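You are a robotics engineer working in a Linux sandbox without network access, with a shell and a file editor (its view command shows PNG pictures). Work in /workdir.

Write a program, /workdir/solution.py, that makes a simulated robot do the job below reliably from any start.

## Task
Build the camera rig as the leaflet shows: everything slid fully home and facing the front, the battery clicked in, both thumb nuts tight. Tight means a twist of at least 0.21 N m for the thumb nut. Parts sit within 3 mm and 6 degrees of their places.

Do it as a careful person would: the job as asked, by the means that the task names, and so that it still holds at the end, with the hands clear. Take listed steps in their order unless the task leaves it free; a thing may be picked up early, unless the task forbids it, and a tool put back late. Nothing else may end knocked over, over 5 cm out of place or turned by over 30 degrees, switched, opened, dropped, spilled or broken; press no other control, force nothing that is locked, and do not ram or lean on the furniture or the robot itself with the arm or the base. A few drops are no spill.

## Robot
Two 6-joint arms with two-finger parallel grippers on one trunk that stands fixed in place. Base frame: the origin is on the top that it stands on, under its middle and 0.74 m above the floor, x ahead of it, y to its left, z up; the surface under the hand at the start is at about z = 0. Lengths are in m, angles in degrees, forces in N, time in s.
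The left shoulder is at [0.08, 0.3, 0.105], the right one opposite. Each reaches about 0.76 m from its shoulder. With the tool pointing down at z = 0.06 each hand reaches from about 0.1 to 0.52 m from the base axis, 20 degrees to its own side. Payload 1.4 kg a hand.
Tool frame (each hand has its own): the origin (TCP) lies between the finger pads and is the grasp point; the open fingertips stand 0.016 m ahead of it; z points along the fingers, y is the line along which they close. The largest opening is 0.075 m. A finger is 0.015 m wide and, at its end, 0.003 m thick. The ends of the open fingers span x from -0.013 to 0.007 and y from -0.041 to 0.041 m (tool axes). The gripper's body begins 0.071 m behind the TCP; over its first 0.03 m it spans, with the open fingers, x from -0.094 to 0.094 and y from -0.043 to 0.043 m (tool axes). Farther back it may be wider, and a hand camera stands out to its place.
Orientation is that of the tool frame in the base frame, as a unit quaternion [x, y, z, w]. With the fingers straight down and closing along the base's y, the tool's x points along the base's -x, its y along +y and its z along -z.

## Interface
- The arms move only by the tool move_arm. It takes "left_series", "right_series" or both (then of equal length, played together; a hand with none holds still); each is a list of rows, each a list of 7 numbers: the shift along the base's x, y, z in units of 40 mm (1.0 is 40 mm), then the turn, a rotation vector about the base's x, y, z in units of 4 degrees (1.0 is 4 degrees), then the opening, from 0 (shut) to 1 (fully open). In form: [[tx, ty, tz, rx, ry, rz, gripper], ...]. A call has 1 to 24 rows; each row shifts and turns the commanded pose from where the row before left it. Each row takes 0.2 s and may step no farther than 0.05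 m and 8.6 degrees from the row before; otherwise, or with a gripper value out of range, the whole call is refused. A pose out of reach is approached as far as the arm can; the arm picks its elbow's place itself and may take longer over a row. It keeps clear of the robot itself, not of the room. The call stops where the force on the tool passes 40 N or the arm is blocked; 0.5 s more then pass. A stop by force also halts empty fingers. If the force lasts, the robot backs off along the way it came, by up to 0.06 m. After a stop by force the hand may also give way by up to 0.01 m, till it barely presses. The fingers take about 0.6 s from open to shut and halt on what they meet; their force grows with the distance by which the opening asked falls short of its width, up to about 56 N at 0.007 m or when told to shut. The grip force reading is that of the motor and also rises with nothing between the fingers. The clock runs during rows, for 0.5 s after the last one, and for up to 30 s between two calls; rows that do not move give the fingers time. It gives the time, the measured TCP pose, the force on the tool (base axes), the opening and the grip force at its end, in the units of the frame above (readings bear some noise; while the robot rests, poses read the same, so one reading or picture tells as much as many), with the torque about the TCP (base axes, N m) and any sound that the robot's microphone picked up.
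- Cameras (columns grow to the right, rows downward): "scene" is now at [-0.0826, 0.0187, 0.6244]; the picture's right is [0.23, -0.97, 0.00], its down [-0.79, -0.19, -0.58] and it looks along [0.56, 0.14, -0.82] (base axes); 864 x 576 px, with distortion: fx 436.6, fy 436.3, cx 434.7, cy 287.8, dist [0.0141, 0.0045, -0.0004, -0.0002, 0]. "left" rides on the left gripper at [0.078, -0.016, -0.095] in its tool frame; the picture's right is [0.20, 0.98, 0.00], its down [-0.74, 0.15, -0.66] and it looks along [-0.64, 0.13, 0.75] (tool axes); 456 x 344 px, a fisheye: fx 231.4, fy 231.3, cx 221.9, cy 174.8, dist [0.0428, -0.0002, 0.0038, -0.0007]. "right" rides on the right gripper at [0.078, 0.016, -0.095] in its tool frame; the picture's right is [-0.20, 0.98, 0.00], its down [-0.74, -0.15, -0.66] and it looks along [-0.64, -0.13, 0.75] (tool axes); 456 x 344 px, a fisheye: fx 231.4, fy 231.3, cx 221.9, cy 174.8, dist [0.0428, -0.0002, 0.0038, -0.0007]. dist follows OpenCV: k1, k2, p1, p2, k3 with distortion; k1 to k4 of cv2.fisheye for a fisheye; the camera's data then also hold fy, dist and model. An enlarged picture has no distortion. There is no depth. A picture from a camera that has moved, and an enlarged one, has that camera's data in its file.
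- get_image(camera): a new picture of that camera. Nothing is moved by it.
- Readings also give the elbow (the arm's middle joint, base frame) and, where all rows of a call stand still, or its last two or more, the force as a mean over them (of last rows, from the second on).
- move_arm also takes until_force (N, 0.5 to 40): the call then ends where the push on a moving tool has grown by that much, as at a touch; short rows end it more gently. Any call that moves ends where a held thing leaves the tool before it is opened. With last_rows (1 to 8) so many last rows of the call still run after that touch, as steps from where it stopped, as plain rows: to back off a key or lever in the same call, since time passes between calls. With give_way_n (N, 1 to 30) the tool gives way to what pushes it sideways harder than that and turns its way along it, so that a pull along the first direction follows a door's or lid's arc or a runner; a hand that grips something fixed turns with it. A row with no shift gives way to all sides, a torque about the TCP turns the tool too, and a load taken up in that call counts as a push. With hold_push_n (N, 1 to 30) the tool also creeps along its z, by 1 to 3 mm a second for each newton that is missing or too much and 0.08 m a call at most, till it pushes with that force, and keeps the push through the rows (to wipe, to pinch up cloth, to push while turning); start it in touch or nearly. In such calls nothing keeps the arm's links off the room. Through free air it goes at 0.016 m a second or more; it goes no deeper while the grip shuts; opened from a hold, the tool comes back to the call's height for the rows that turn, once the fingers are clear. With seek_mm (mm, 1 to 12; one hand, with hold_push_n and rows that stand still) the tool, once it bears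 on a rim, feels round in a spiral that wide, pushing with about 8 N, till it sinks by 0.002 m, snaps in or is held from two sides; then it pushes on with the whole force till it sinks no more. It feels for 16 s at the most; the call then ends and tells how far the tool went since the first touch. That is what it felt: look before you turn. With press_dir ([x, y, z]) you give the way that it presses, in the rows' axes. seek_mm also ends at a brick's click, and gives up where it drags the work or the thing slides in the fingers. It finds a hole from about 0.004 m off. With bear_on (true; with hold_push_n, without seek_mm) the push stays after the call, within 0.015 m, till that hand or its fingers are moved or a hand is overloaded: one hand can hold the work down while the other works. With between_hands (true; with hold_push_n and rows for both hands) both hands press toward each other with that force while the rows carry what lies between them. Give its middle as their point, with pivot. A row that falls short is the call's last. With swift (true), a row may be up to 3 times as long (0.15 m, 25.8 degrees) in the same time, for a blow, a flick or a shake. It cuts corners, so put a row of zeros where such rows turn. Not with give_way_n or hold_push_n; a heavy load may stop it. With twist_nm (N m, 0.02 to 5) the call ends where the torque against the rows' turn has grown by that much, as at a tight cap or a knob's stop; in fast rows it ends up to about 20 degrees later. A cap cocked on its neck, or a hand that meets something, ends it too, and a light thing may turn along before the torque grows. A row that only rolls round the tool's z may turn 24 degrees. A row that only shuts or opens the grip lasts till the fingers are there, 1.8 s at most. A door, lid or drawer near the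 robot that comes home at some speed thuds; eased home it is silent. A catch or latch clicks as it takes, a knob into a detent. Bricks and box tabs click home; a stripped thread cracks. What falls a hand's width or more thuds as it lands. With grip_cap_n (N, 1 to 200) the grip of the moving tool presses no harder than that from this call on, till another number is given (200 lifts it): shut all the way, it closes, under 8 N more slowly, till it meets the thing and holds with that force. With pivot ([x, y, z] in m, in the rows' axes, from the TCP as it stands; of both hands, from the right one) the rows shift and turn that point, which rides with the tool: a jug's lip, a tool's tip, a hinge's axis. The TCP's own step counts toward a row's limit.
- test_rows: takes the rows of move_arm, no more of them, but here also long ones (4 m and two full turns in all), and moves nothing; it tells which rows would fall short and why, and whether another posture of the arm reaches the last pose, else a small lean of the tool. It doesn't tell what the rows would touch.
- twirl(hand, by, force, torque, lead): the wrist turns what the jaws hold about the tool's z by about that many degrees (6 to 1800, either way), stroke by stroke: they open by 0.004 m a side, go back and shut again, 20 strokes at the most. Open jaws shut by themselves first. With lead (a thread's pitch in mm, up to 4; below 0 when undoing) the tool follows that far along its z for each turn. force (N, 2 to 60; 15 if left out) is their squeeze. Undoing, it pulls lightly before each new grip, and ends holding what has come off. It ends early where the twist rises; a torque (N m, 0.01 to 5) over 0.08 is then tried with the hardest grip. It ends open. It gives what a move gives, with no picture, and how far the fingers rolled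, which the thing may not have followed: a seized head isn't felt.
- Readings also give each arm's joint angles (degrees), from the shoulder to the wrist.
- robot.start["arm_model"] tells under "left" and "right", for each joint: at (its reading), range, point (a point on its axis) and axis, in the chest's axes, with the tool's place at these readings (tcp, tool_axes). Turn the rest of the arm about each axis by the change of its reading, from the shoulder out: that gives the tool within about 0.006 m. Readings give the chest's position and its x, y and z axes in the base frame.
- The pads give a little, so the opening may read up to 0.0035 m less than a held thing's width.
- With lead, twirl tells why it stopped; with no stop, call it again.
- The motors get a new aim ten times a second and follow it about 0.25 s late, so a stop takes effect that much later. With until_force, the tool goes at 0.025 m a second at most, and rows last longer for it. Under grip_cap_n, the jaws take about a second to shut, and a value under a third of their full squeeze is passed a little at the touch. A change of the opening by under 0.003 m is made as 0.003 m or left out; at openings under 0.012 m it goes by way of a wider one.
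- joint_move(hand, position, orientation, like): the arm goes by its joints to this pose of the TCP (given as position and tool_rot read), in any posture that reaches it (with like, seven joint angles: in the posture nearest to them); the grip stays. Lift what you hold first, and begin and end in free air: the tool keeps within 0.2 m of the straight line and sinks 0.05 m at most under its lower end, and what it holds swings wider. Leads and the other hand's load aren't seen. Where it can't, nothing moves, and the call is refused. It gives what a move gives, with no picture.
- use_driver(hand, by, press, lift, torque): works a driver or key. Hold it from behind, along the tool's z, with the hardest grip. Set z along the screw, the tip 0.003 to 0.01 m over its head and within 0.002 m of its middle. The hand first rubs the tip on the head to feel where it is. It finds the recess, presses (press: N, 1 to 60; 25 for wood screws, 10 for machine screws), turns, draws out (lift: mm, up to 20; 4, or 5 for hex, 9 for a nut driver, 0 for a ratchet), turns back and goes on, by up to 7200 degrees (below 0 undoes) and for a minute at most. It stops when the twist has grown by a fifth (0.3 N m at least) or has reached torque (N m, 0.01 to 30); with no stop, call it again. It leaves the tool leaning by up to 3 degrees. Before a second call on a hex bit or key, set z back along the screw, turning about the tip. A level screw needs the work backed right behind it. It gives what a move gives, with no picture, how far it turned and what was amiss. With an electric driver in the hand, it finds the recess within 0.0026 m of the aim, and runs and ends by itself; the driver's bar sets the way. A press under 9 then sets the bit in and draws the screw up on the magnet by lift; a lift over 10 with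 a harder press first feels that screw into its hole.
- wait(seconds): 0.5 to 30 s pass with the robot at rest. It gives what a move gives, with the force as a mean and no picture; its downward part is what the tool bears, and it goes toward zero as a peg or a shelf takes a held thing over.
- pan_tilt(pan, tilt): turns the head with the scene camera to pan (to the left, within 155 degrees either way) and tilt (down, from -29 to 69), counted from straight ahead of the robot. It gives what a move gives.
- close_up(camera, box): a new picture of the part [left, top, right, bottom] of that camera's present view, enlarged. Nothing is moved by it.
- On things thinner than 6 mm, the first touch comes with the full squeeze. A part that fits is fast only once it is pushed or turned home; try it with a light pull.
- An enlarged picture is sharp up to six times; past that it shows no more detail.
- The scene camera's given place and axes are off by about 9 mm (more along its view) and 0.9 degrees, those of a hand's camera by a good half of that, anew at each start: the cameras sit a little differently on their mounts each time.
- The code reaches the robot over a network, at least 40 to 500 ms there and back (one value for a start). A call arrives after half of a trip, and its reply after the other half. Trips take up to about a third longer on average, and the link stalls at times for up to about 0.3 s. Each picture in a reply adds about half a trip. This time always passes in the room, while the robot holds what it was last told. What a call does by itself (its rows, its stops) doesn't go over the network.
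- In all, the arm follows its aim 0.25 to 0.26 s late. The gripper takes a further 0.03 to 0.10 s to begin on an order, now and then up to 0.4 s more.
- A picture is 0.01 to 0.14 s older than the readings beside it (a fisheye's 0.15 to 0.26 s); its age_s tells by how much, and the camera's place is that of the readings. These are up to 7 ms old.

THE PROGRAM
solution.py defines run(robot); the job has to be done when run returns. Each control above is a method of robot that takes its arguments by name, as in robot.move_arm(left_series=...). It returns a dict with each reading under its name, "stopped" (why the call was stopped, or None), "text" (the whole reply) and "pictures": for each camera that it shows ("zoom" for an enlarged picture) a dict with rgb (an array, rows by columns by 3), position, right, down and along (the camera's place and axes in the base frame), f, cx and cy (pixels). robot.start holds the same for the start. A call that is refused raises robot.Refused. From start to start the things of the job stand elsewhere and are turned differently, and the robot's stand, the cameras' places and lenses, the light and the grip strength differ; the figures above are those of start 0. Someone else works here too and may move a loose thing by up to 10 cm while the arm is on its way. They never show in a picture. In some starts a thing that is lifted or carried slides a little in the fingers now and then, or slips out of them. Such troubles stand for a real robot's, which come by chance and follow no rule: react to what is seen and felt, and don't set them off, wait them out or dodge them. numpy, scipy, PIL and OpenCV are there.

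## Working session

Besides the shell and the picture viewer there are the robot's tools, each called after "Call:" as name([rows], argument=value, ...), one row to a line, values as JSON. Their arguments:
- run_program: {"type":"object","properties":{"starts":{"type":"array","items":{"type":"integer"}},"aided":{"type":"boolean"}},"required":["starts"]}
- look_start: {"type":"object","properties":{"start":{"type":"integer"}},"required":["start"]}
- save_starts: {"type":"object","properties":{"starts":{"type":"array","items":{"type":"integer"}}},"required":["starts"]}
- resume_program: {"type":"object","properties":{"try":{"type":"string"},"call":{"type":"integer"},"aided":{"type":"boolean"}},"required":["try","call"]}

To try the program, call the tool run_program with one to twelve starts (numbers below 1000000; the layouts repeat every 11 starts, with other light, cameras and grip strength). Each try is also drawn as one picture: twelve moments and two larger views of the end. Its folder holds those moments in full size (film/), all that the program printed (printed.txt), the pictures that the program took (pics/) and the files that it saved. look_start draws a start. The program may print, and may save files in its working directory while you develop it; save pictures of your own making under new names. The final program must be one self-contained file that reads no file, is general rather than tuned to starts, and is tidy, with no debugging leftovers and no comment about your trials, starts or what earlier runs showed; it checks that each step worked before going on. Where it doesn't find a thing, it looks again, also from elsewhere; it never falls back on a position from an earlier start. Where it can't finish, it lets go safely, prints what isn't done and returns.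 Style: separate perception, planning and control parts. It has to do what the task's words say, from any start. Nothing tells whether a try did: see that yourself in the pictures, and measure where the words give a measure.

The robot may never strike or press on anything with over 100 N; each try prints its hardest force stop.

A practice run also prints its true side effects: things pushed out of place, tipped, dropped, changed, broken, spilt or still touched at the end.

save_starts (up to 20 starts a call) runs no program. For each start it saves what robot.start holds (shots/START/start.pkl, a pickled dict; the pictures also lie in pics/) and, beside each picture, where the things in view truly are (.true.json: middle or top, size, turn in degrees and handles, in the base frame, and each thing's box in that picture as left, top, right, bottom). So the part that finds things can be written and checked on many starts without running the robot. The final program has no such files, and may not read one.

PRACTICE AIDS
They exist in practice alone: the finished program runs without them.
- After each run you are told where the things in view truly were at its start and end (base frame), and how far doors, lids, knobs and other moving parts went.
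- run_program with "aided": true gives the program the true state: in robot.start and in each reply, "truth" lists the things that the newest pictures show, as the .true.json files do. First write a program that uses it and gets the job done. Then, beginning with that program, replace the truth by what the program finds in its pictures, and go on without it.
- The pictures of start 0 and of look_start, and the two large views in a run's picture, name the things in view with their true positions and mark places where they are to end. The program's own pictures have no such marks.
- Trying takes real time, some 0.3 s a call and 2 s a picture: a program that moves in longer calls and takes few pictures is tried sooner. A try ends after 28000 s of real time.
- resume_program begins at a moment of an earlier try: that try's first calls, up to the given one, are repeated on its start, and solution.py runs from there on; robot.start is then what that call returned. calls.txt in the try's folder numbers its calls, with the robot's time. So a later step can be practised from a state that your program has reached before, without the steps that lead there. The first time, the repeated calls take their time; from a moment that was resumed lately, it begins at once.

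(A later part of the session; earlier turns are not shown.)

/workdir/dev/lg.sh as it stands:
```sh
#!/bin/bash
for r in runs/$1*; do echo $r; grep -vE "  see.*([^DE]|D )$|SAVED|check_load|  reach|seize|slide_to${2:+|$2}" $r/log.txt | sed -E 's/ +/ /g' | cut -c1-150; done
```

```bash
cd /workdir && dev/lg.sh 046_start105 "trials|accept|search|bear_out|lookout|calibrate|home_in" | awk 'NR>1' | cut -c1-130 | head -220
```

```text
49 see l filter 1.00 208mm [-12.0 -9.2 0.1 -0.3 -0.1 13.3] WIDE
62 see r filter 0.25 273mm [1.3 0.2 0.2 0.1 -0.0 0.4] BAD
63 see r filter 1.14 238mm [13.2 6.3 -0.1 0.2 0.1 -13.1] WIDE
68 see r holder 0.75 480mm [0.5 3.4 -0.4 -0.3 0.0 -0.4] WIDE
69 ===== camera cpu 43 08:33:28
88 see r light 0.95 428mm [-0.6 -2.7 -0.6 -0.1 -0.2 2.9] WIDE
88 see r nut 0.83 175mm [0.6 4.4 0.3 0.0 -0.0 0.0] WIDE
88 plan_leg camera l(0, -15, 39.5)40deg cost 2.4 seat
93 overlook True
112 approach [[0.7, -47.3, 4.0]] doubt [0.3 0.3 0.3 0.2 0.2 0.2]
116 try_mouth 0 True [[-0.2, -33.1, 1.0]] [ 1. -2. -4.]
121 advance short 0.1 beside 1.7 turn 0.2
126 inspect short -0.2 beside 0.9 turn 0.2
126 ===== battery cpu 49 08:34:52
126 plan_leg battery l(0, 0, 37.5)0deg cost 3.2 seat
129 overlook True
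142 see l battery 1.24 274mm [-0.1 4.5 0.6 6.2 0.1 0.2] WIDE
146 see l battery 1.18 228mm [0.1 -2.9 -1.2 -2.5 0.0 -0.0] WIDE
147 approach [[-0.5, -3.4, 33.0], [-0.5, -3.4, 32.9]] doubt [0.3 0.4 0.4 0.6 0.4 0.4]
150 try_mouth 0 False [[-0.1, 0.4, 25.2], [-0.1, 0.4, 25.1]] [ 0. -0. 3.]
156 try_mouth 1 False [[-0.8, 1.3, 26.1], [-0.8, 1.3, 25.9]] [ 0. -0. 3.]
168 try_mouth 2 True [[0.7, 0.6, 22.4], [0.7, 0.6, 22.4]] [-1. -0. 1.]
170 wiggle (3,) short 8.8 beside 4.3 turn 0.8 [-3. 3. 1.]
172 advance short 10.0 beside 4.5 turn 1.0
177 see s camera 1.06 868mm [0.4 -3.5 -1.0 0.0 -0.0 -0.2] WIDE
177 inspect short 10.4 beside 0.6 turn 1.4
184 bear_down left [ 1.58 -1.59 -32. ] [-25.0, 17.0, 78.0, 71.0, 2.0, -21.0] 
187 text: heard: snap
187 bear_down left [ 1.88 -1.88 -38. ] [-26.0, 18.0, 78.0, 71.0, 3.0, -21.0] heard: snap
191 inspect short -0.1 beside 0.1 turn 0.2
191 ===== hood cpu 54 08:36:26
191 plan_leg hood l(0, 0, 25)20deg cost 3.3 put [0.45 0.43]
193 overlook True
213 plan_leg hood l(0, 0, 25)40deg cost 1.2 seat
216 overlook True
234 approach [[0.0, -24.3, -1.7]] doubt [0.3 0.3 0.3 0.3 0.2 0.3]
236 try_mouth 0 True [[-0.8, -10.4, -0.5]] [ 1. -2. -1.]
239 advance short -3.6 beside 1.4 turn 0.5
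244 see s camera 1.14 837mm [-0.4 3.8 0.7 0.2 0.3 0.2] WIDE
244 see s hood 1.01 246mm [0.8 -4.2 0.1 -0.7 -0.4 -0.6] WIDE
244 inspect short 1.1 beside 1.0 turn 0.8
244 ===== left grip cpu 59 08:37:42
244 plan_leg grip l(0, 0, 48)50deg cost 1.2 seat
247 overlook True
260 see l grip 0.93 253mm [0.8 3.2 0.1 1.1 -0.4 -0.0] WIDE
265 approach [[-0.9, -2.4, 130.8]] doubt [0.4 0.4 0.4 0.3 0.3 1.1]
272 try_mouth 0 True [[0.4, 0.6, 118.6]] [-3. 2. 2.]
279 advance short 0.4 beside 0.7 turn 0.1
284 inspect short 0.8 beside 0.5 turn 0.2
284 ===== right grip cpu 61 08:38:47
284 plan_leg grip l(0, 0, 65)30deg cost 0.6 seat
287 overlook True
303 approach [[0.9, -1.3, 131.3]] doubt [0.4 0.4 0.6 0.3 0.2 1.0]
307 try_mouth 0 True [[0.6, -0.8, 118.9]] [-0. 3. 2.]
314 advance short 0.7 beside 0.5 turn 0.1
319 inspect short 0.3 beside 0.1 turn 0.5
319 ===== top bar cpu 64 08:39:56
319 plan_leg bar l(45, -16, 7.5)20deg cost 1.5 seat
322 overlook True
343 approach [[-1.2, -1.5, 33.1], [-1.2, -0.8, 32.9]] doubt [0.3 0.3 0.4 0.2 0.1 0.1]
352 try_mouth 0 True [[0.4, -0.7, 23.4], [0.4, -0.6, 23.5]] [-1. 4. -0.]
355 advance short 0.6 beside 1.2 turn 0.7
360 inspect short 1.2 beside 1.5 turn 0.8
360 ===== left nut cpu 67 08:41:09
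360 plan_leg nut l(0, 0, 11)25deg cost 1.0 seat
362 overlook True
375 see l nut 1.02 150mm [-2.8 2.5 -2.7 -0.2 -0.9 0.0] WIDE
380 approach [[-1.7, -1.9, 20.0]] doubt [0.8 0.5 0.7 0.6 0.5 1.1]
383 try_mouth 0 True [[-0.9, 0.8, 11.7]] [-2. 4. 1.]
386 advance short 6.6 beside 1.5 turn 0.9
391 inspect short 7.1 beside 0.6 turn 1.2
391 plan_stroke ('left', 30, 120)
399 twist 0.09 h 7.6 w 46.0
403 twist 0.08 h 7.8 w 26.1
408 twist 0.08 h 7.4 w 26.1
413 twist 0.07 h 6.9 w 26.1
419 twist 0.06 h 6.6 w 26.1
424 twist 0.09 h 6.2 w 26.1
429 twist 0.07 h 5.8 w 26.1
435 twist 0.10 h 5.3 w 26.1
440 twist 0.05 h 4.9 w 26.1
445 twist 0.09 h 4.5 w 26.1
451 twist 0.10 h 4.1 w 26.1
456 twist 0.12 h 3.7 w 26.1
461 twist 0.10 h 3.2 w 26.1
467 twist 0.09 h 2.8 w 26.1
472 twist 0.08 h 2.4 w 26.1
477 twist 0.09 h 2.0 w 26.1
483 twist 0.11 h 1.6 w 26.1
488 twist 0.12 h 1.2 w 26.1
493 twist 0.10 h 0.8 w 26.1
499 twist 0.21 h 0.4 w 26.5
504 twist 0.20 h 0.0 w 26.5
509 twist 0.27 h 0.0 w 26.5
515 twist 0.22 h 0.3 w 26.5
520 twist 0.30 h 0.0 w 26.5
525 twist 0.35 h 0.0 w 26.5
531 twist 0.37 h 0.2 w 26.5
537 inspect short 0.5 beside 1.3 turn 0.9
537 ===== right nut cpu 73 08:51:22
537 plan_leg nut l(0, 0, 11)20deg cost 0.7 seat
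540 overlook True
559 approach [[1.2, 0.9, 22.5]] doubt [0.4 0.4 0.5 0.5 0.5 1.0]
566 try_mouth 0 True [[-0.5, -0.7, 13.3]] [-0. 2. 1.]
569 wiggle (2.5,) short 8.5 beside 1.3 turn 0.4 [-1. -1. 0.]
571 wiggle (3.5,) short 8.2 beside 1.5 turn 0.4 [-0. 2. 4.]
573 wiggle (4,) short 8.2 beside 1.6 turn 0.4 [-1. 4. 7.]
575 advance short 8.5 beside 1.3 turn 0.5
580 inspect short 8.6 beside 0.9 turn 0.8
580 plan_stroke ('left', 25, 132)
588 twist 0.06 h 8.4 w 46.0
593 twist 0.08 h 8.0 w 26.1
599 twist 0.06 h 7.6 w 26.5
605 twist 0.13 h 7.1 w 26.5
612 twist 0.07 h 6.7 w 26.1
618 twist 0.04 h 6.3 w 26.9
624 twist 0.07 h 5.8 w 26.1
631 twist 0.06 h 5.3 w 26.5
637 twist 0.08 h 4.8 w 26.5
643 twist 0.07 h 4.4 w 26.5
650 twist 0.09 h 3.9 w 26.9
656 twist 0.07 h 3.5 w 26.1
662 twist 0.04 h 3.0 w 26.5
669 twist 0.10 h 2.6 w 26.5
675 twist 0.09 h 2.1 w 26.5
681 twist 0.11 h 1.7 w 26.5
688 twist 0.10 h 1.0 w 26.1
694 twist 0.50 h 0.5 w 26.5
700 twist 0.50 h 0.1 w 26.5
706 inspect short 0.3 beside 1.4 turn 1.4
706 ===== light cpu 79 08:58:14
706 plan_leg light r(0, 0, 30)0deg cost 2.9 put [0.17 0.08]
711 see r filter 0.35 238mm [-0.1 -0.1 -0.2 -0.0 0.0 0.3] BAD
712 overlook True
724 see r light 1.26 819mm [-0.1 1.5 -5.0 0.4 0.0 -0.2] WIDE
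732 plan_leg light l(0, 0, 30)50deg cost 0.9 seat
740 see l holder 0.95 190mm [0.6 -1.7 0.0 0.0 -0.0 -0.4] WIDE
740 overlook True
757 see l light 1.07 401mm [-0.2 2.1 0.1 3.6 0.1 -0.0] WIDE
758 approach [[0.1, -23.5, 4.8]] doubt [0.3 0.4 0.4 0.4 0.3 0.4]
761 try_mouth 0 True [[0.1, -12.2, -0.2]] [ 2. -2. -2.]
764 advance short 0.1 beside 0.3 turn 0.5
769 inspect short 0.9 beside 0.1 turn 1.2
769 ===== microphone cpu 86 09:00:08
769 plan_leg microphone l(0, 6.4, 34)30deg cost 1.4 seat
772 overlook True
789 approach [[0.4, -24.4, 5.6]] doubt [0.3 0.3 0.3 0.2 0.2 0.2]
792 try_mouth 0 True [[-0.4, -12.4, -0.3]] [ 0. -3. -3.]
796 advance short 1.2 beside 0.0 turn 0.9
801 inspect short 0.9 beside 0.9 turn 1.4
801 ===== filter cpu 89 09:01:03
801 plan_leg filter l(0, 0, 54)40deg cost 0.9 seat
803 overlook True
812 see l filter 1.12 251mm [-0.6 -5.4 -2.6 3.7 0.3 -0.3] WIDE
815 see l filter 1.11 247mm [-0.0 -8.5 0.9 -4.1 -0.2 -0.5] WIDE
816 see l filter 0.99 220mm [0.3 -4.0 0.2 -7.3 -0.4 -0.3] WIDE
818 see s filter 1.17 209mm [-0.3 6.5 2.4 12.1 0.7 0.6] WIDE
821 approach [[-0.7, -0.5, 44.9], [-0.7, -0.3, 45.0]] doubt [0.4 0.4 0.4 0.4 0.3 0.4]
826 try_mouth 0 True [[0.1, 0.3, 32.5], [0.1, 0.2, 32.7]] [-2. 2. 2.]
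830 advance short -0.9 beside 0.7 turn 0.5
835 inspect short -1.6 beside 1.9 turn 3.1
835 ===== windshield cpu 91 09:01:55
835 plan_leg windshield l(0, -10, 15.5)5deg cost 3.9 put [0.12 0. ]
838 overlook True
847 see l windshield 0.88 234mm [2.0 -2.9 -12.3 0.5 0.0 -1.6] WIDE
851 see l windshield 0.84 243mm [0.7 -0.6 -2.2 -3.0 0.0 0.4] WIDE
859 plan_leg windshield l(0, -10, 15.5)45deg cost 1.8 seat
862 overlook True
876 see l windshield 0.37 86mm [0.0 0.1 0.1 -0.1 0.0 0.3] BAD
881 see s stand 1.09 56mm [-0.2 -1.5 0.0 -0.0 0.1 0.1] WIDE
881 approach [[0.7, -43.9, -1.7]] doubt [0.6 0.9 0.5 0.7 1.0 0.5]
883 try_mouth 0 False [[-2.8, -39.5, -3.5]] [ 0. -6. -2.]
884 see l windshield 0.36 88mm [0.1 -0.1 -0.1 0.0 -0.0 -0.2] BAD
891 try_mouth 1 False [[-3.2, -39.8, -3.4]] [ 1. -5. -2.]
893 see l windshield 0.36 88mm [0.0 0.0 -0.2 0.1 -0.0 -0.2] BAD
894 TROUBLE the windshield does not lie in the fingers as it should
894 ===== windshield cpu 100 09:04:15
898 see l windshield 0.39 88mm [-0.0 0.0 -0.2 0.0 -0.0 -0.3] BAD
899 TROUBLE the windshield does not lie in the fingers as it should
899 ===== windshield cpu 100 09:04:22
903 see l windshield 0.45 87mm [0.1 -0.2 -0.1 -0.0 -0.0 0.1] BAD
912 plan_leg windshield l(0, -10, 15.5)40deg cost 1.9 seat
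914 overlook True
923 see l windshield 0.31 88mm [-0.2 0.3 -1.1 0.4 -0.0 -0.2] BAD
924 see s windshield 0.32 230mm [1.9 -0.1 -0.2 0.1 0.0 -0.3] BAD
924 TROUBLE the windshield does not lie in the fingers as it should
924 ===== windshield cpu 102 09:05:05
928 see l windshield 0.42 80mm [0.0 -0.0 -1.5 -1.0 0.0 0.1] BAD
937 plan_leg windshield l(0, -10, 15.5)25deg cost 2.3 seat
939 overlook True
947 see l windshield 0.77 95mm [-0.5 13.8 5.5 -8.0 0.1 1.2] WIDE
950 see l windshield 0.76 94mm [1.3 -2.6 0.9 -1.8 -0.1 0.5] WIDE
951 see l bar 0.97 383mm [-0.0 -0.6 0.2 0.5 -0.1 0.2] WIDE
956 approach [[0.9, -45.6, -2.7]] doubt [1.0 1.9 0.6 0.5 1.2 0.5]
958 try_mouth 0 True [[-0.0, -33.4, 0.4]] [-1. -3. -1.]
960 wiggle (2.5,) short 11.8 beside 3.9 turn 2.8 [-3. -3. -4.]
965 advance short -9.4 beside 1.6 turn 1.6
966 see l windshield 1.01 141mm [1.2 -8.8 2.5 -1.1 0.0 2.0] WIDE
970 inspect short 3.2 beside 3.8 turn 2.8
973 see l windshield 1.02 133mm [-1.8 2.4 -4.8 0.5 -0.0 -0.7] WIDE
978 regrasp short 0.7 beside 2.8 turn 2.7
980 advance short -0.4 beside 2.2 turn 2.9
981 see l microphone 0.92 35mm [1.0 -7.0 -0.1 -2.8 0.5 2.4] WIDE
984 see l microphone 0.45 44mm [-0.2 -0.4 -1.1 2.3 0.3 -0.5] BAD
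985 inspect short 0.0 beside 0.9 turn 1.3
988 FINISHED ['camera', 'battery', 'hood', 'left grip', 'right grip', 'top bar', 'left nut', 'right nut', 'light', 'microphone', '
```

```bash
cd /workdir && cat src/c_models.py && cat src/i_control.py
```

```text
# =====================================================================================
# The things of the job. Lengths in mm; x is to the right, -y the front, z = 0 the foot
# =====================================================================================

TABLE_COLOUR = (205, 200, 200)
DARK, SLATE, GREY, WHITE = (62, 62, 64), (100, 100, 104), (175, 172, 175), (215, 215, 220)
RED, GREEN, BLUE, ORANGE = (215, 70, 62), (75, 190, 110), (105, 150, 210), (235, 160, 65)
WOOD, BRASS, PINE, STEEL = (190, 115, 65), (185, 145, 45), (205, 155, 95), (120, 117, 115)
SIDES = (-1, 1)


def span(side, a, b):
    return sorted((side * a, side * b))


def shoe(x, z, half, gap, slot, front, stop, back, height, lip):
    """A red slide-in shoe that is open to the front."""
    solids = [box((x - half, x + half), (stop, back), (z, z + height), RED)]
    for side in SIDES:
        rail = ((half, front), (half, stop), (gap, stop), (gap, front + 3.5), (gap + 3.5, front))
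        solids += [slab([(x + side * a, b) for a, b in rail], (z + lip, z + height), RED),
                   box(sorted((x + side * slot, x + side * half)), (front, stop), (z, z + lip), RED)]
    return solids


def shoe_foot(y):
    """The foot and locking wheel under the light and the microphone."""
    outline = [(i * a, y + j * b) for a, b in ((10, 8.5), (8, 10.5)) for i in SIDES for j in SIDES]
    return [slab(outline, (0, 3.3), GREY, 0.3), Drum((0, y, 3.3), (0, y, 9), 5.5, DARK, drawn=False),
            Drum((0, y, 9), (0, y, 14), 11, DARK, drawn=False)]


def make_models():
    """Each thing's shape; the undrawn solids hide and collide but give no edges."""
    stand = [box(90, 65, (0, 11.5), DARK, 1.5), box(125, (-15.5, 32.1), (31, 40), GREY, 0.7),
             box(28.2, (-63.3, -15.5), (31, 40), GREY, 0.7), Drum((0, 5, 11), (0, 5, 31), 16, DARK, drawn=False),
             *shoe(0, 40, 27.6, 15.7, 20.5, -16.5, 27.2, 32.1, 8.2, 4.5),
             *[Drum((side * 105, 5, 40), (side * 105, 5, 164), 4, GREY, bevel=0.7) for side in SIDES]]
    bar = [box(125, (-5, 27), (0, 12), GREY, 0.5)]
    for side in SIDES:
        bar += [box(span(side, 29.5, 60.5), (-27, -5), (0, 12), GREY, 0.5),
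                Drum((side * 105, 11, -0.02), (side * 105, 11, 12.02), 4.7, STEEL, bevel=0),
                *shoe(side * 45, 12, 15.5, 6.7, 11.5, 0, 22.3, 26.2, 6.2, 4)]
    camera = [box(50, (-4, 36), (10, 42), DARK, 1), box((-50, 10.5), (-4, 36), (42, 69.5), WHITE, 1),
              box((45.1, 50), (-4, 36), (42, 69.5), WHITE, 0.5), box((10.5, 45.1), (-4, 7.6), (42, 69.5), WHITE, 0.5),
              box((10.5, 45.1), (24.3, 36), (42, 69.5), WHITE, 0.5), box(35.5, (36, 36.6), (16, 59.7), DARK, 0),
              Drum((0, -39, 39.5), (0, -22, 39.5), 20, SLATE, bevel=1),
              Drum((0, -22, 39.5), (0, -4, 39.5), 22.1, DARK, bevel=1),
              Drum((-16.3, 22.4, 69.5), (-16.3, 22.4, 71), 9, DARK), Drum((-36.2, 9.7, 69.5), (-36.2, 9.7, 71.3), 4.5, RED),
              box(19.2, (-6, 38), (0, 4.2), DARK, 0.5), box(14, (-4, 36), (4.2, 10), DARK, drawn=False)]
    hood = [*[box(span(side, 24.7, 28), 15, (0, 50), DARK) for side in SIDES],
            box(24.7, 15, (0, 3.3), DARK), box(24.7, 15, (46.7, 50), DARK),
            Drum((0, -1.2, 25), (0, 14.5, 25), 23.5, DARK, bore=20.2)]
    light = [box(29, (-4.8, 13.5), (16, 59.6), DARK, 1.5), box(23, (-5.1, -4.8), (21, 57), (225, 215, 180), 0),
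             box(29, (-13.5, -4.8), (16, 20.3), DARK), *shoe_foot(1.7)]
    for side in SIDES:
        light += [box(span(side, 25.4, 29), (-13.5, -4.8), (20.3, 59), DARK),
                  box(span(side, 21, 25.4), (-13.5, -9.6), (20.3, 59), DARK)]
    microphone = [Drum((0, -42, 34), (0, -1.7, 34), 9.1, GREY, bevel=1), Drum((0, -1.7, 34), (0, 14.5, 34), 13.5, RED, bevel=1),
                  Drum((0, 14.5, 34), (0, 42, 34), 10.2, SLATE, bevel=1), box(5, (1, 11), (14, 22), RED, drawn=False),
                  *shoe_foot(5.8)]
    holder = [box(36, 20, (0, 4.2), PINE, 0.7)]
    for side in SIDES:
        holder += [box(36, span(side, 2.6, 12), (4.2, 22), PINE, 0.7), box(span(side, 26, 36), 2.6, (4.2, 22), PINE, 0.7)]
    plates = []
    for side in SIDES:
        outline = ((-35, 300), (35, 300), (35, 205.3), (30, 200.3), (-30, 200.3), (-35, 205.3))
        plates += [slab([(60 + x, side * y) for x, y in outline], (-1, 0.1), STEEL, 0),
                   Drum((60, side * 300, 0), (60, side * 300, 160), 46, STEEL, drawn=False),
                   *[Drum((x, side * y, -1), (x, side * y, 0.11), 2.8, TABLE_COLOUR, bevel=0)
                     for x in (40, 80) for y in (210, 250)]]
    board = [(x, y + 0.87 * back, z - 0.5 * back) for x in (-210, 210) for y, z in ((-97, 144), (55, 405)) for back in (0, 2)]
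    easel = [Block(board, WHITE, 0), box(228, (-111, 113), (131, 138.5), PINE, 1), box(210, (-94, 99), (138.5, 141), GREY, 0),
             *[box(span(side, 209, 220), (-99, 107), (0, 131), PINE, 1) for side in SIDES],
             Block([(x, y, z) for x in (-170, 170) for y, z in ((-88, 141), (52, 385), (99, 141))], GREY, drawn=False)]
    shapes = dict(
        stand=stand, bar=bar, camera=camera, hood=hood, light=light, microphone=microphone, holder=holder,
        plates=plates, easel=easel,
        filled_holder=holder + [box(25, 2.1, (5, 49), ORANGE), box(13, 2.1, (49, 63), ORANGE, 0.7)],
        windshield=[Drum((0, -18, 15.5), (0, 26, 15.5), 15.7, BLUE, bore=9.5, bevel=1.5),
                    Drum((0, -26, 15.5), (0, -18, 15.5), 12, BLUE, bevel=4, drawn=False)],
        filter=[box(25, 2.1, (0, 44), ORANGE), box(13, 2.1, (44, 58), ORANGE, 0.7)],
        battery=[box(17, 8, (0, 28.6), DARK, 0.7), box(17, 8, (28.6, 43), GREEN, 1.2)],
        grip=[Drum((0, 0, 0), (0, 0, 95), 14.5, WOOD, bore=4.8, bevel=1.4)],
        nut=[Drum((0, 0, 6), (0, 0, 15), 14.2, BRASS, bore=4, bevel=1.2), Drum((0, 0, 0), (0, 0, 6), 8.5, BRASS, bore=4)])
    return {name: Model(solids) for name, solids in shapes.items()}


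def make_finger(side):
    """A finger in the tool's axes; its tip touches the plane y = 0."""
    def section(z, back, thick):
        front, inner = 7 + 1.5 * (16 - z) / 66, -0.2 + 2.6 * (16 - z) / 66
        return [(x, side * y, z) for x in (front, back) for y in (inner, thick)]

    tip, bend, kink = section(16, -3.5, 3.1), section(2, -18.1, 5.4), section(-11, -28.2, 7.5)
    middle, root, plate = section(-35, -46.9, 17.3), section(-50, -62, 23.4), section(-70, -96, 24)
    return Model([Block(tip + bend + kink, STEEL, 0), Block(kink + middle, STEEL, 0),
                  Block(middle + root, STEEL, drawn=False), Block(section(-50, -96, 24) + plate, STEEL, drawn=False)])


def make_palm(hand):
    """The gripper's body and its camera, in the tool's axes."""
    y = -17 if hand == "left" else 17
    return Model([box((-96, 7), 43, (-91, -62), STEEL, drawn=False), box((-96, -70), 16, (-116, -88), STEEL, drawn=False),
                  Drum((-44, 0, -88), (-44, 0, -196), 30, STEEL, drawn=False),
                  Drum((-20, y / 2, -120), (80, y, -108), 7, STEEL, drawn=False),
                  Drum((85, y - 15, -106), (85, y + 15, -106), 17, STEEL, drawn=False)])


MODELS = make_models()
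FINGERS = [make_finger(side) for side in SIDES]
PALMS = {hand: make_palm(hand) for hand in HANDS}
POLE = Model([Drum((0, 0, 0), (0, 0, 45), 52, STEEL, drawn=False), Drum((0, 0, 0), (0, 0, 560), 28, STEEL, drawn=False)])
MOUNTS = [Model([box((20, 100), span(side, 193, 407), (0, 66), STEEL, drawn=False)]) for side in SIDES]


# =====================================================================================
# Control: moving a soft arm with friction in its joints
# =====================================================================================

class Trouble(Exception):
    """A step did not work; it may be tried anew."""


class Driver:
    """Moves one arm. Postures are those that the joints should read; the commands lie beyond them.

    A small filter learns how far the robot's own aim lies from the reckoned one, the sag and the friction.
    """

    FRICTION = np.array([0.25, 0.45, 0.55, 0.43, 0.4, 0.38]) * DEG
    SCATTER = np.array([0.12, 0.18, 0.18, 0.18, 0.12, 0.14]) * DEG
    AIM_DOUBT = np.diag(np.concatenate([spread_of(2.5, 0.5), np.zeros(12)]) ** 2)
    ROWS = 24

    def __init__(self, world, arm):
        self.world, self.robot, self.arm, self.kinematics = world, world.robot, arm, arm.kinematics
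        self.command, self.opening, self.squeeze = arm.q.copy(), WIDEST, None
        self.lean, self.sag, self.friction = np.zeros(6), np.zeros(6), self.FRICTION.copy()
        self.doubt = self.AIM_DOUBT + np.diag(np.concatenate([np.zeros(6), self.SCATTER, 0.2 * self.FRICTION]) ** 2)
        self.force, self.moment, self.heard = np.zeros(3), np.zeros(3), ""

    def rows(self, commands):
        """Rows of move_arm through some commanded postures, split where they are too long."""
        rows, before = [], self.kinematics.tool(self.command)
        for q in commands:
            q = np.clip(q, self.kinematics.low + 0.3 * DEG, self.kinematics.high - 0.3 * DEG)
            q[2] = max(q[2], 17 * DEG)
            distance, angle = pose_gap(before, self.kinematics.tool(q))
            count = int(max(distance / 0.045, angle / (7.5 * DEG))) + 1
            for T in self.kinematics.tool(np.linspace(self.command, q, count + 1)[1:]):
                rows.append([*(T[:3, 3] - before[:3, 3]) / 0.04, *rotvec(T[:3, :3] @ before[:3, :3].T) / (4 * DEG),
                             self.opening / WIDEST])
                before = T
            self.command = q
        return np.array(rows).tolist()

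    def send(self, commands, **options):
        hand, rows = self.arm.hand, self.rows(commands)
        for first in range(0, len(rows), self.ROWS):
            reply = self.robot.move_arm(**{hand + "_series": rows[first:first + self.ROWS]}, **options)
            self.world.read(reply)
            self.force, self.moment = np.array(reply[hand + "_contact_force"]), np.array(reply[hand + "_ft_torque"])
            self.heard += "".join(line for line in reply["text"].split("\n") if line.startswith("heard"))
            if reply["stopped"] or "out of reach" in reply["text"]:
                self.command, self.lean = self.arm.q.copy(), np.zeros(6)
                self.doubt += 2 * self.AIM_DOUBT
                raise Trouble(f"the {hand} arm was stopped: {reply['stopped'] or 'out of reach'}")
            if self.arm.load is not None and not self.arm.load.grasp.fills(self.arm.width):
                raise Trouble(f"the {self.arm.load.kind} has slipped")

    def give(self, q, force, point):
        """How far the commands must lie beyond a posture for the hand to exert a force at a point of the tool."""
        q = q + self.arm.links.bends(q)
        lever = self.kinematics.tool(q)[:3, :3] @ point
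        return self.kinematics.jacobian(q).T @ np.concatenate([force, np.cross(lever, force)]) / Kinematics.STIFFNESS

    def bearing(self, q):
        """The part of the command that carries the load."""
        load = self.arm.load
        if load is None:
            return self.sag
        return self.sag + self.give(q, 9.81 * HANDLINGS[load.kind].mass * Z, apply(load.local, load.model.centre))

    def commands(self, postures):
        found, before = [], self.arm.q
        for q in postures:
            self.lean = np.clip(self.lean + (q - before) / (0.15 * DEG), -1, 1)
            found.append(q + self.lean * self.friction + self.bearing(q))
            before = q
        return found

    def learn(self, start):
        """Takes in where the joints have come to rest in free air."""
        q, axes = self.arm.q, np.eye(6)
        axes[3:, 3:] = self.kinematics.tool(q)[:3, :3]
        slopes = np.hstack([np.linalg.solve(self.kinematics.jacobian(q), axes), np.eye(6), np.diag(self.lean)])
        sliding = (np.abs(self.lean) > 0.99) & (np.abs(q - start) > 0.1 * DEG)
        noise = np.diag(np.where(sliding, self.SCATTER, self.friction) ** 2)
        miss = self.command - self.lean * self.friction - self.bearing(q) - q
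        if miss @ np.linalg.solve(slopes @ self.doubt @ slopes.T + noise, miss) > 40:
            self.doubt += self.AIM_DOUBT
        gain = self.doubt @ slopes.T @ np.linalg.inv(slopes @ self.doubt @ slopes.T + noise)
        step = gain @ miss
        self.doubt -= gain @ slopes @ self.doubt
        self.command = self.command - slopes[:, :6] @ step[:6]
        self.sag, self.friction = self.sag + step[6:12], self.friction + step[12:]

    def forget(self, travel):
        """The sag that was learnt in one place holds less in the next."""
        keep = np.ones(18)
        keep[6:12] = math.exp(-travel / 0.12 - 0.05)
        self.sag = self.sag * keep[6:12]
        self.doubt = self.doubt * np.outer(keep, keep) + np.diag((1 - keep ** 2) * np.tile(1.3 * self.SCATTER, 3) ** 2)

    def follow(self, postures, free=True):
        """Passes through postures, one a row; free tells that nothing is touched at the end."""
        start = self.arm.q
        if free:
            self.forget(stride(start, postures[-1]))
        commands = self.commands(postures)
        self.send(commands + commands[-1:])
        distance, angle = pose_gap(*self.kinematics.tool(np.array([postures[-1], self.arm.q])))
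        if free and (distance > 0.025 or angle > 7 * DEG):
            self.doubt += 4 * self.AIM_DOUBT
            raise Trouble(f"the {self.arm.hand} arm has met something")
        if free:
            self.learn(start)

    def home_in(self, goal, onward, miss, tolerance):
        """Comes up to a posture till miss() is small, each joint from the side that it will go on from."""
        run_up = np.where(onward < goal, -1, 1) * np.maximum(np.abs(onward - goal), 0.3 * DEG)
        for attempt in range(8):
            self.follow([goal - share * run_up for share in (0.7, 1, 1, 0.6, 0.3, 0.1, 0)], free=False)
            self.sag = self.sag + (0.8 if attempt < 2 else 0.55) * np.clip(goal - self.arm.q, -DEG, DEG)
            if miss() < tolerance * (1 + 0.1 * attempt):
                break

    def carry_on(self, changes):
        """Shifts the present command by some changes of posture, one a row."""
        commands = list(self.command + changes)
        self.send(commands + commands[-1:])

    def press(self, postures, force, point, ramp=2):
        """Passes through postures while the hand exerts a force (base axes) at a point of the tool."""
        postures = [postures[0]] * (ramp - 1) + list(postures)
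        commands = [command + min(1, (i + 1) / ramp) * self.give(q, force, point)
                    for i, (q, command) in enumerate(zip(postures, self.commands(postures)))]
        self.send(commands + commands[-1:])

    def bear_down(self, force, point):
        """Builds up a strong force for a moment. The arm yields so far under it that the call may be stopped."""
        q = self.arm.q
        give, easy = self.give(q, force, point), q + self.bearing(q)
        gentle = min(0.7, 0.08 / pose_gap(*self.kinematics.tool(np.array([q, q + give])))[0])
        try:
            self.send([easy + share * give for share in (*np.linspace(0, gentle, 5)[1:], gentle, 1, 1, gentle, gentle / 2, 0, 0)])
        except Trouble:
            self.relax()

    def relax(self, rows=2):
        """Takes the force off where the hand stands."""
        self.lean = np.zeros(6)
        easy = self.arm.q + self.bearing(self.arm.q)
        self.send([*np.linspace(self.command, easy, rows)[1:], easy])

    def posture(self, T):
        q, room = self.arm.posture_for(T)
        if np.min(room) < 0:
            raise Trouble(f"a pose is out of the {self.arm.hand} arm's reach")
        return q

    def first_free(self, tools):
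        """The posture for the first of some tool poses that is within reach and has room, or else for the last."""
        q, room = self.arm.posture_for(np.array(tools))
        fitting = np.flatnonzero((room > 2 * DEG) & (self.space().clearance(q) > 5 * MM))
        return q[fitting[0]] if len(fitting) else self.posture(tools[-1])

    def postures_near(self, tools):
        """Postures for tool poses, kept within the joints' ranges."""
        q = self.arm.posture_for(np.array(tools))[0]
        return list(np.clip(q, self.kinematics.low + DEG, self.kinematics.high - DEG))

    def line(self, goal, step=8 * MM):
        """Postures along the straight way to a true tool pose."""
        start = self.arm.tool.pose()
        distance, angle = pose_gap(start, goal)
        count = int(max(distance, 0.15 * angle) / step) + 1
        return self.posture(np.array([blend(start, goal, (i + 1) / count) for i in range(count)]))

    def glide(self, goal, step=8 * MM, free=True):
        self.follow(self.line(goal, step), free)

    def withdraw(self, offset):
        """Shifts the hand (base axes); where a joint is at its end, the hand leans instead."""
        postures, start = [self.arm.q], self.kinematics.tool(self.arm.q)
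        for share in np.linspace(0, 1, int(np.linalg.norm(offset) / (6 * MM)) + 2)[1:]:
            postures.append(self.kinematics.nearest(pose(share * offset) @ start, postures[-1]))
        self.follow(postures[1:], free=False)

    def space(self):
        load = self.arm.load
        return Space(self.arm, self.world.obstacles(self.arm), self.world.wall,
                     self.opening if load is None else self.arm.width, None if load is None else (load.model, load.local))

    def way_to(self, goal, demands):
        """A way to a posture that keeps the first gap and height of some that it can."""
        space = self.space()
        demands = demands or [(0.025, 0.11)] * (self.arm.load is None) + [(0.025, 0.0), (0.01, 0.0)]
        return next(filter(None, (Router(space, self.arm.q, goal, *demand).find() for demand in demands)), None)

    def travel(self, goal, demands=()):
        """Goes through free space to a posture, the slower the nearer it is to something."""
        space, way = self.space(), self.way_to(goal, demands)
        if way is None:
            raise Trouble(f"there is no free way for the {self.arm.hand} arm")
        postures = []
        for a, b in zip(way, way[1:]):
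            fine = between(a, b, 4 * MM)
            along = stride(a, fine)
            pace = np.clip(4 * MM + 0.7 * space.clearance(fine), 6 * MM, 0.04)
            pace[[0, -1]] = np.minimum(pace[[0, -1]], 0.01)
            pace = np.sqrt((pace ** 2 + 0.012 * np.abs(along[:, None] - along)).min(1))
            times = np.concatenate([[0], np.cumsum(np.diff(along) / pace[1:])])
            shares = np.interp(np.linspace(0, times[-1], int(times[-1]) + 2)[1:], times, np.linspace(0, 1, len(fine)))
            postures += list(a + shares[:, None] * (b - a))
        self.follow(postures)

    def shut(self, squeeze):
        options = {} if squeeze == self.squeeze else {"grip_cap_n": squeeze}
        self.opening, self.squeeze = 0.0, squeeze
        self.send([self.command] * 3, **options)

    def open(self, opening):
        self.opening = min(opening, WIDEST)
        self.follow([self.arm.q] * 3, free=False)

    def park(self, demands=()):
        """Folds the arm away to its own side."""
        postures = np.array([self.arm.folded(swing) for swing in (110, 125, 95, 140)])
        if stride(postures, self.arm.q).min() > 0.03:
            self.travel(postures[self.space().clearance(postures).argmax()], demands)


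class Drivers(dict):
    """The drivers of both arms."""

    def __init__(self, world):
        super().__init__({arm: Driver(world, arm) for arm in world.arms})

    def use(self, arm):
        """An arm's driver, once the other arm is out of its way."""
        for other, driver in self.items():
            if other is not arm:
                driver.park()
        return self[arm]
```

```bash
cd /workdir && cat dev/sh.py && ls runs/046_start105 | grep ov08[4-9] | tr '\n' ' ' && python3 dev/sh.py '046_start105' 344 847 851 876 884 923 947
```

```text
import sys,cv2,glob,numpy as np
run=glob.glob('runs/'+sys.argv[1])[0]; ims=[]; H=int(sys.argv[2])
allf=sorted(glob.glob(run+'/ov*.jpg')); fs=[]
for a in sys.argv[3:]:
    if a.startswith('-'): fs+=allf[int(a):]
    elif '-' in a: lo,hi=map(int,a.split('-')); fs+=[f for f in allf if lo<=int(f[-8:-4])<=hi]
    else: fs.append(run+'/ov%04d.jpg'%int(a))
for f in fs:
    im=cv2.imread(f); s=H/im.shape[0]; im=cv2.resize(im,None,fx=s,fy=s,interpolation=cv2.INTER_AREA if s<1 else cv2.INTER_CUBIC)[:H]
    cv2.putText(im,f[-8:-4],(2,14),0,.5,(0,255,0),1); ims.append(im)
rows=[[]]
for im in ims:
    if sum(i.shape[1] for i in rows[-1])+im.shape[1]>1400 and rows[-1]: rows.append([])
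    rows[-1].append(im)
rows=[np.hstack(r) for r in rows]; W=max(r.shape[1] for r in rows)
cv2.imwrite('out/a.png',np.vstack([np.pad(r,((0,0),(0,W-r.shape[1]),(0,0))) for r in rows]))
ov0840.jpg ov0842.jpg ov0847.jpg ov0851.jpg ov0852.jpg ov0859.jpg ov0862.jpg ov0864.jpg ov0866.jpg ov0872.jpg ov0875.jpg ov0876.jpg ov0877.jpg ov0878.jpg ov0880.jpg ov0881.jpg ov0884.jpg ov0885.jpg ov0893.jpg ov0898.jpg 
```

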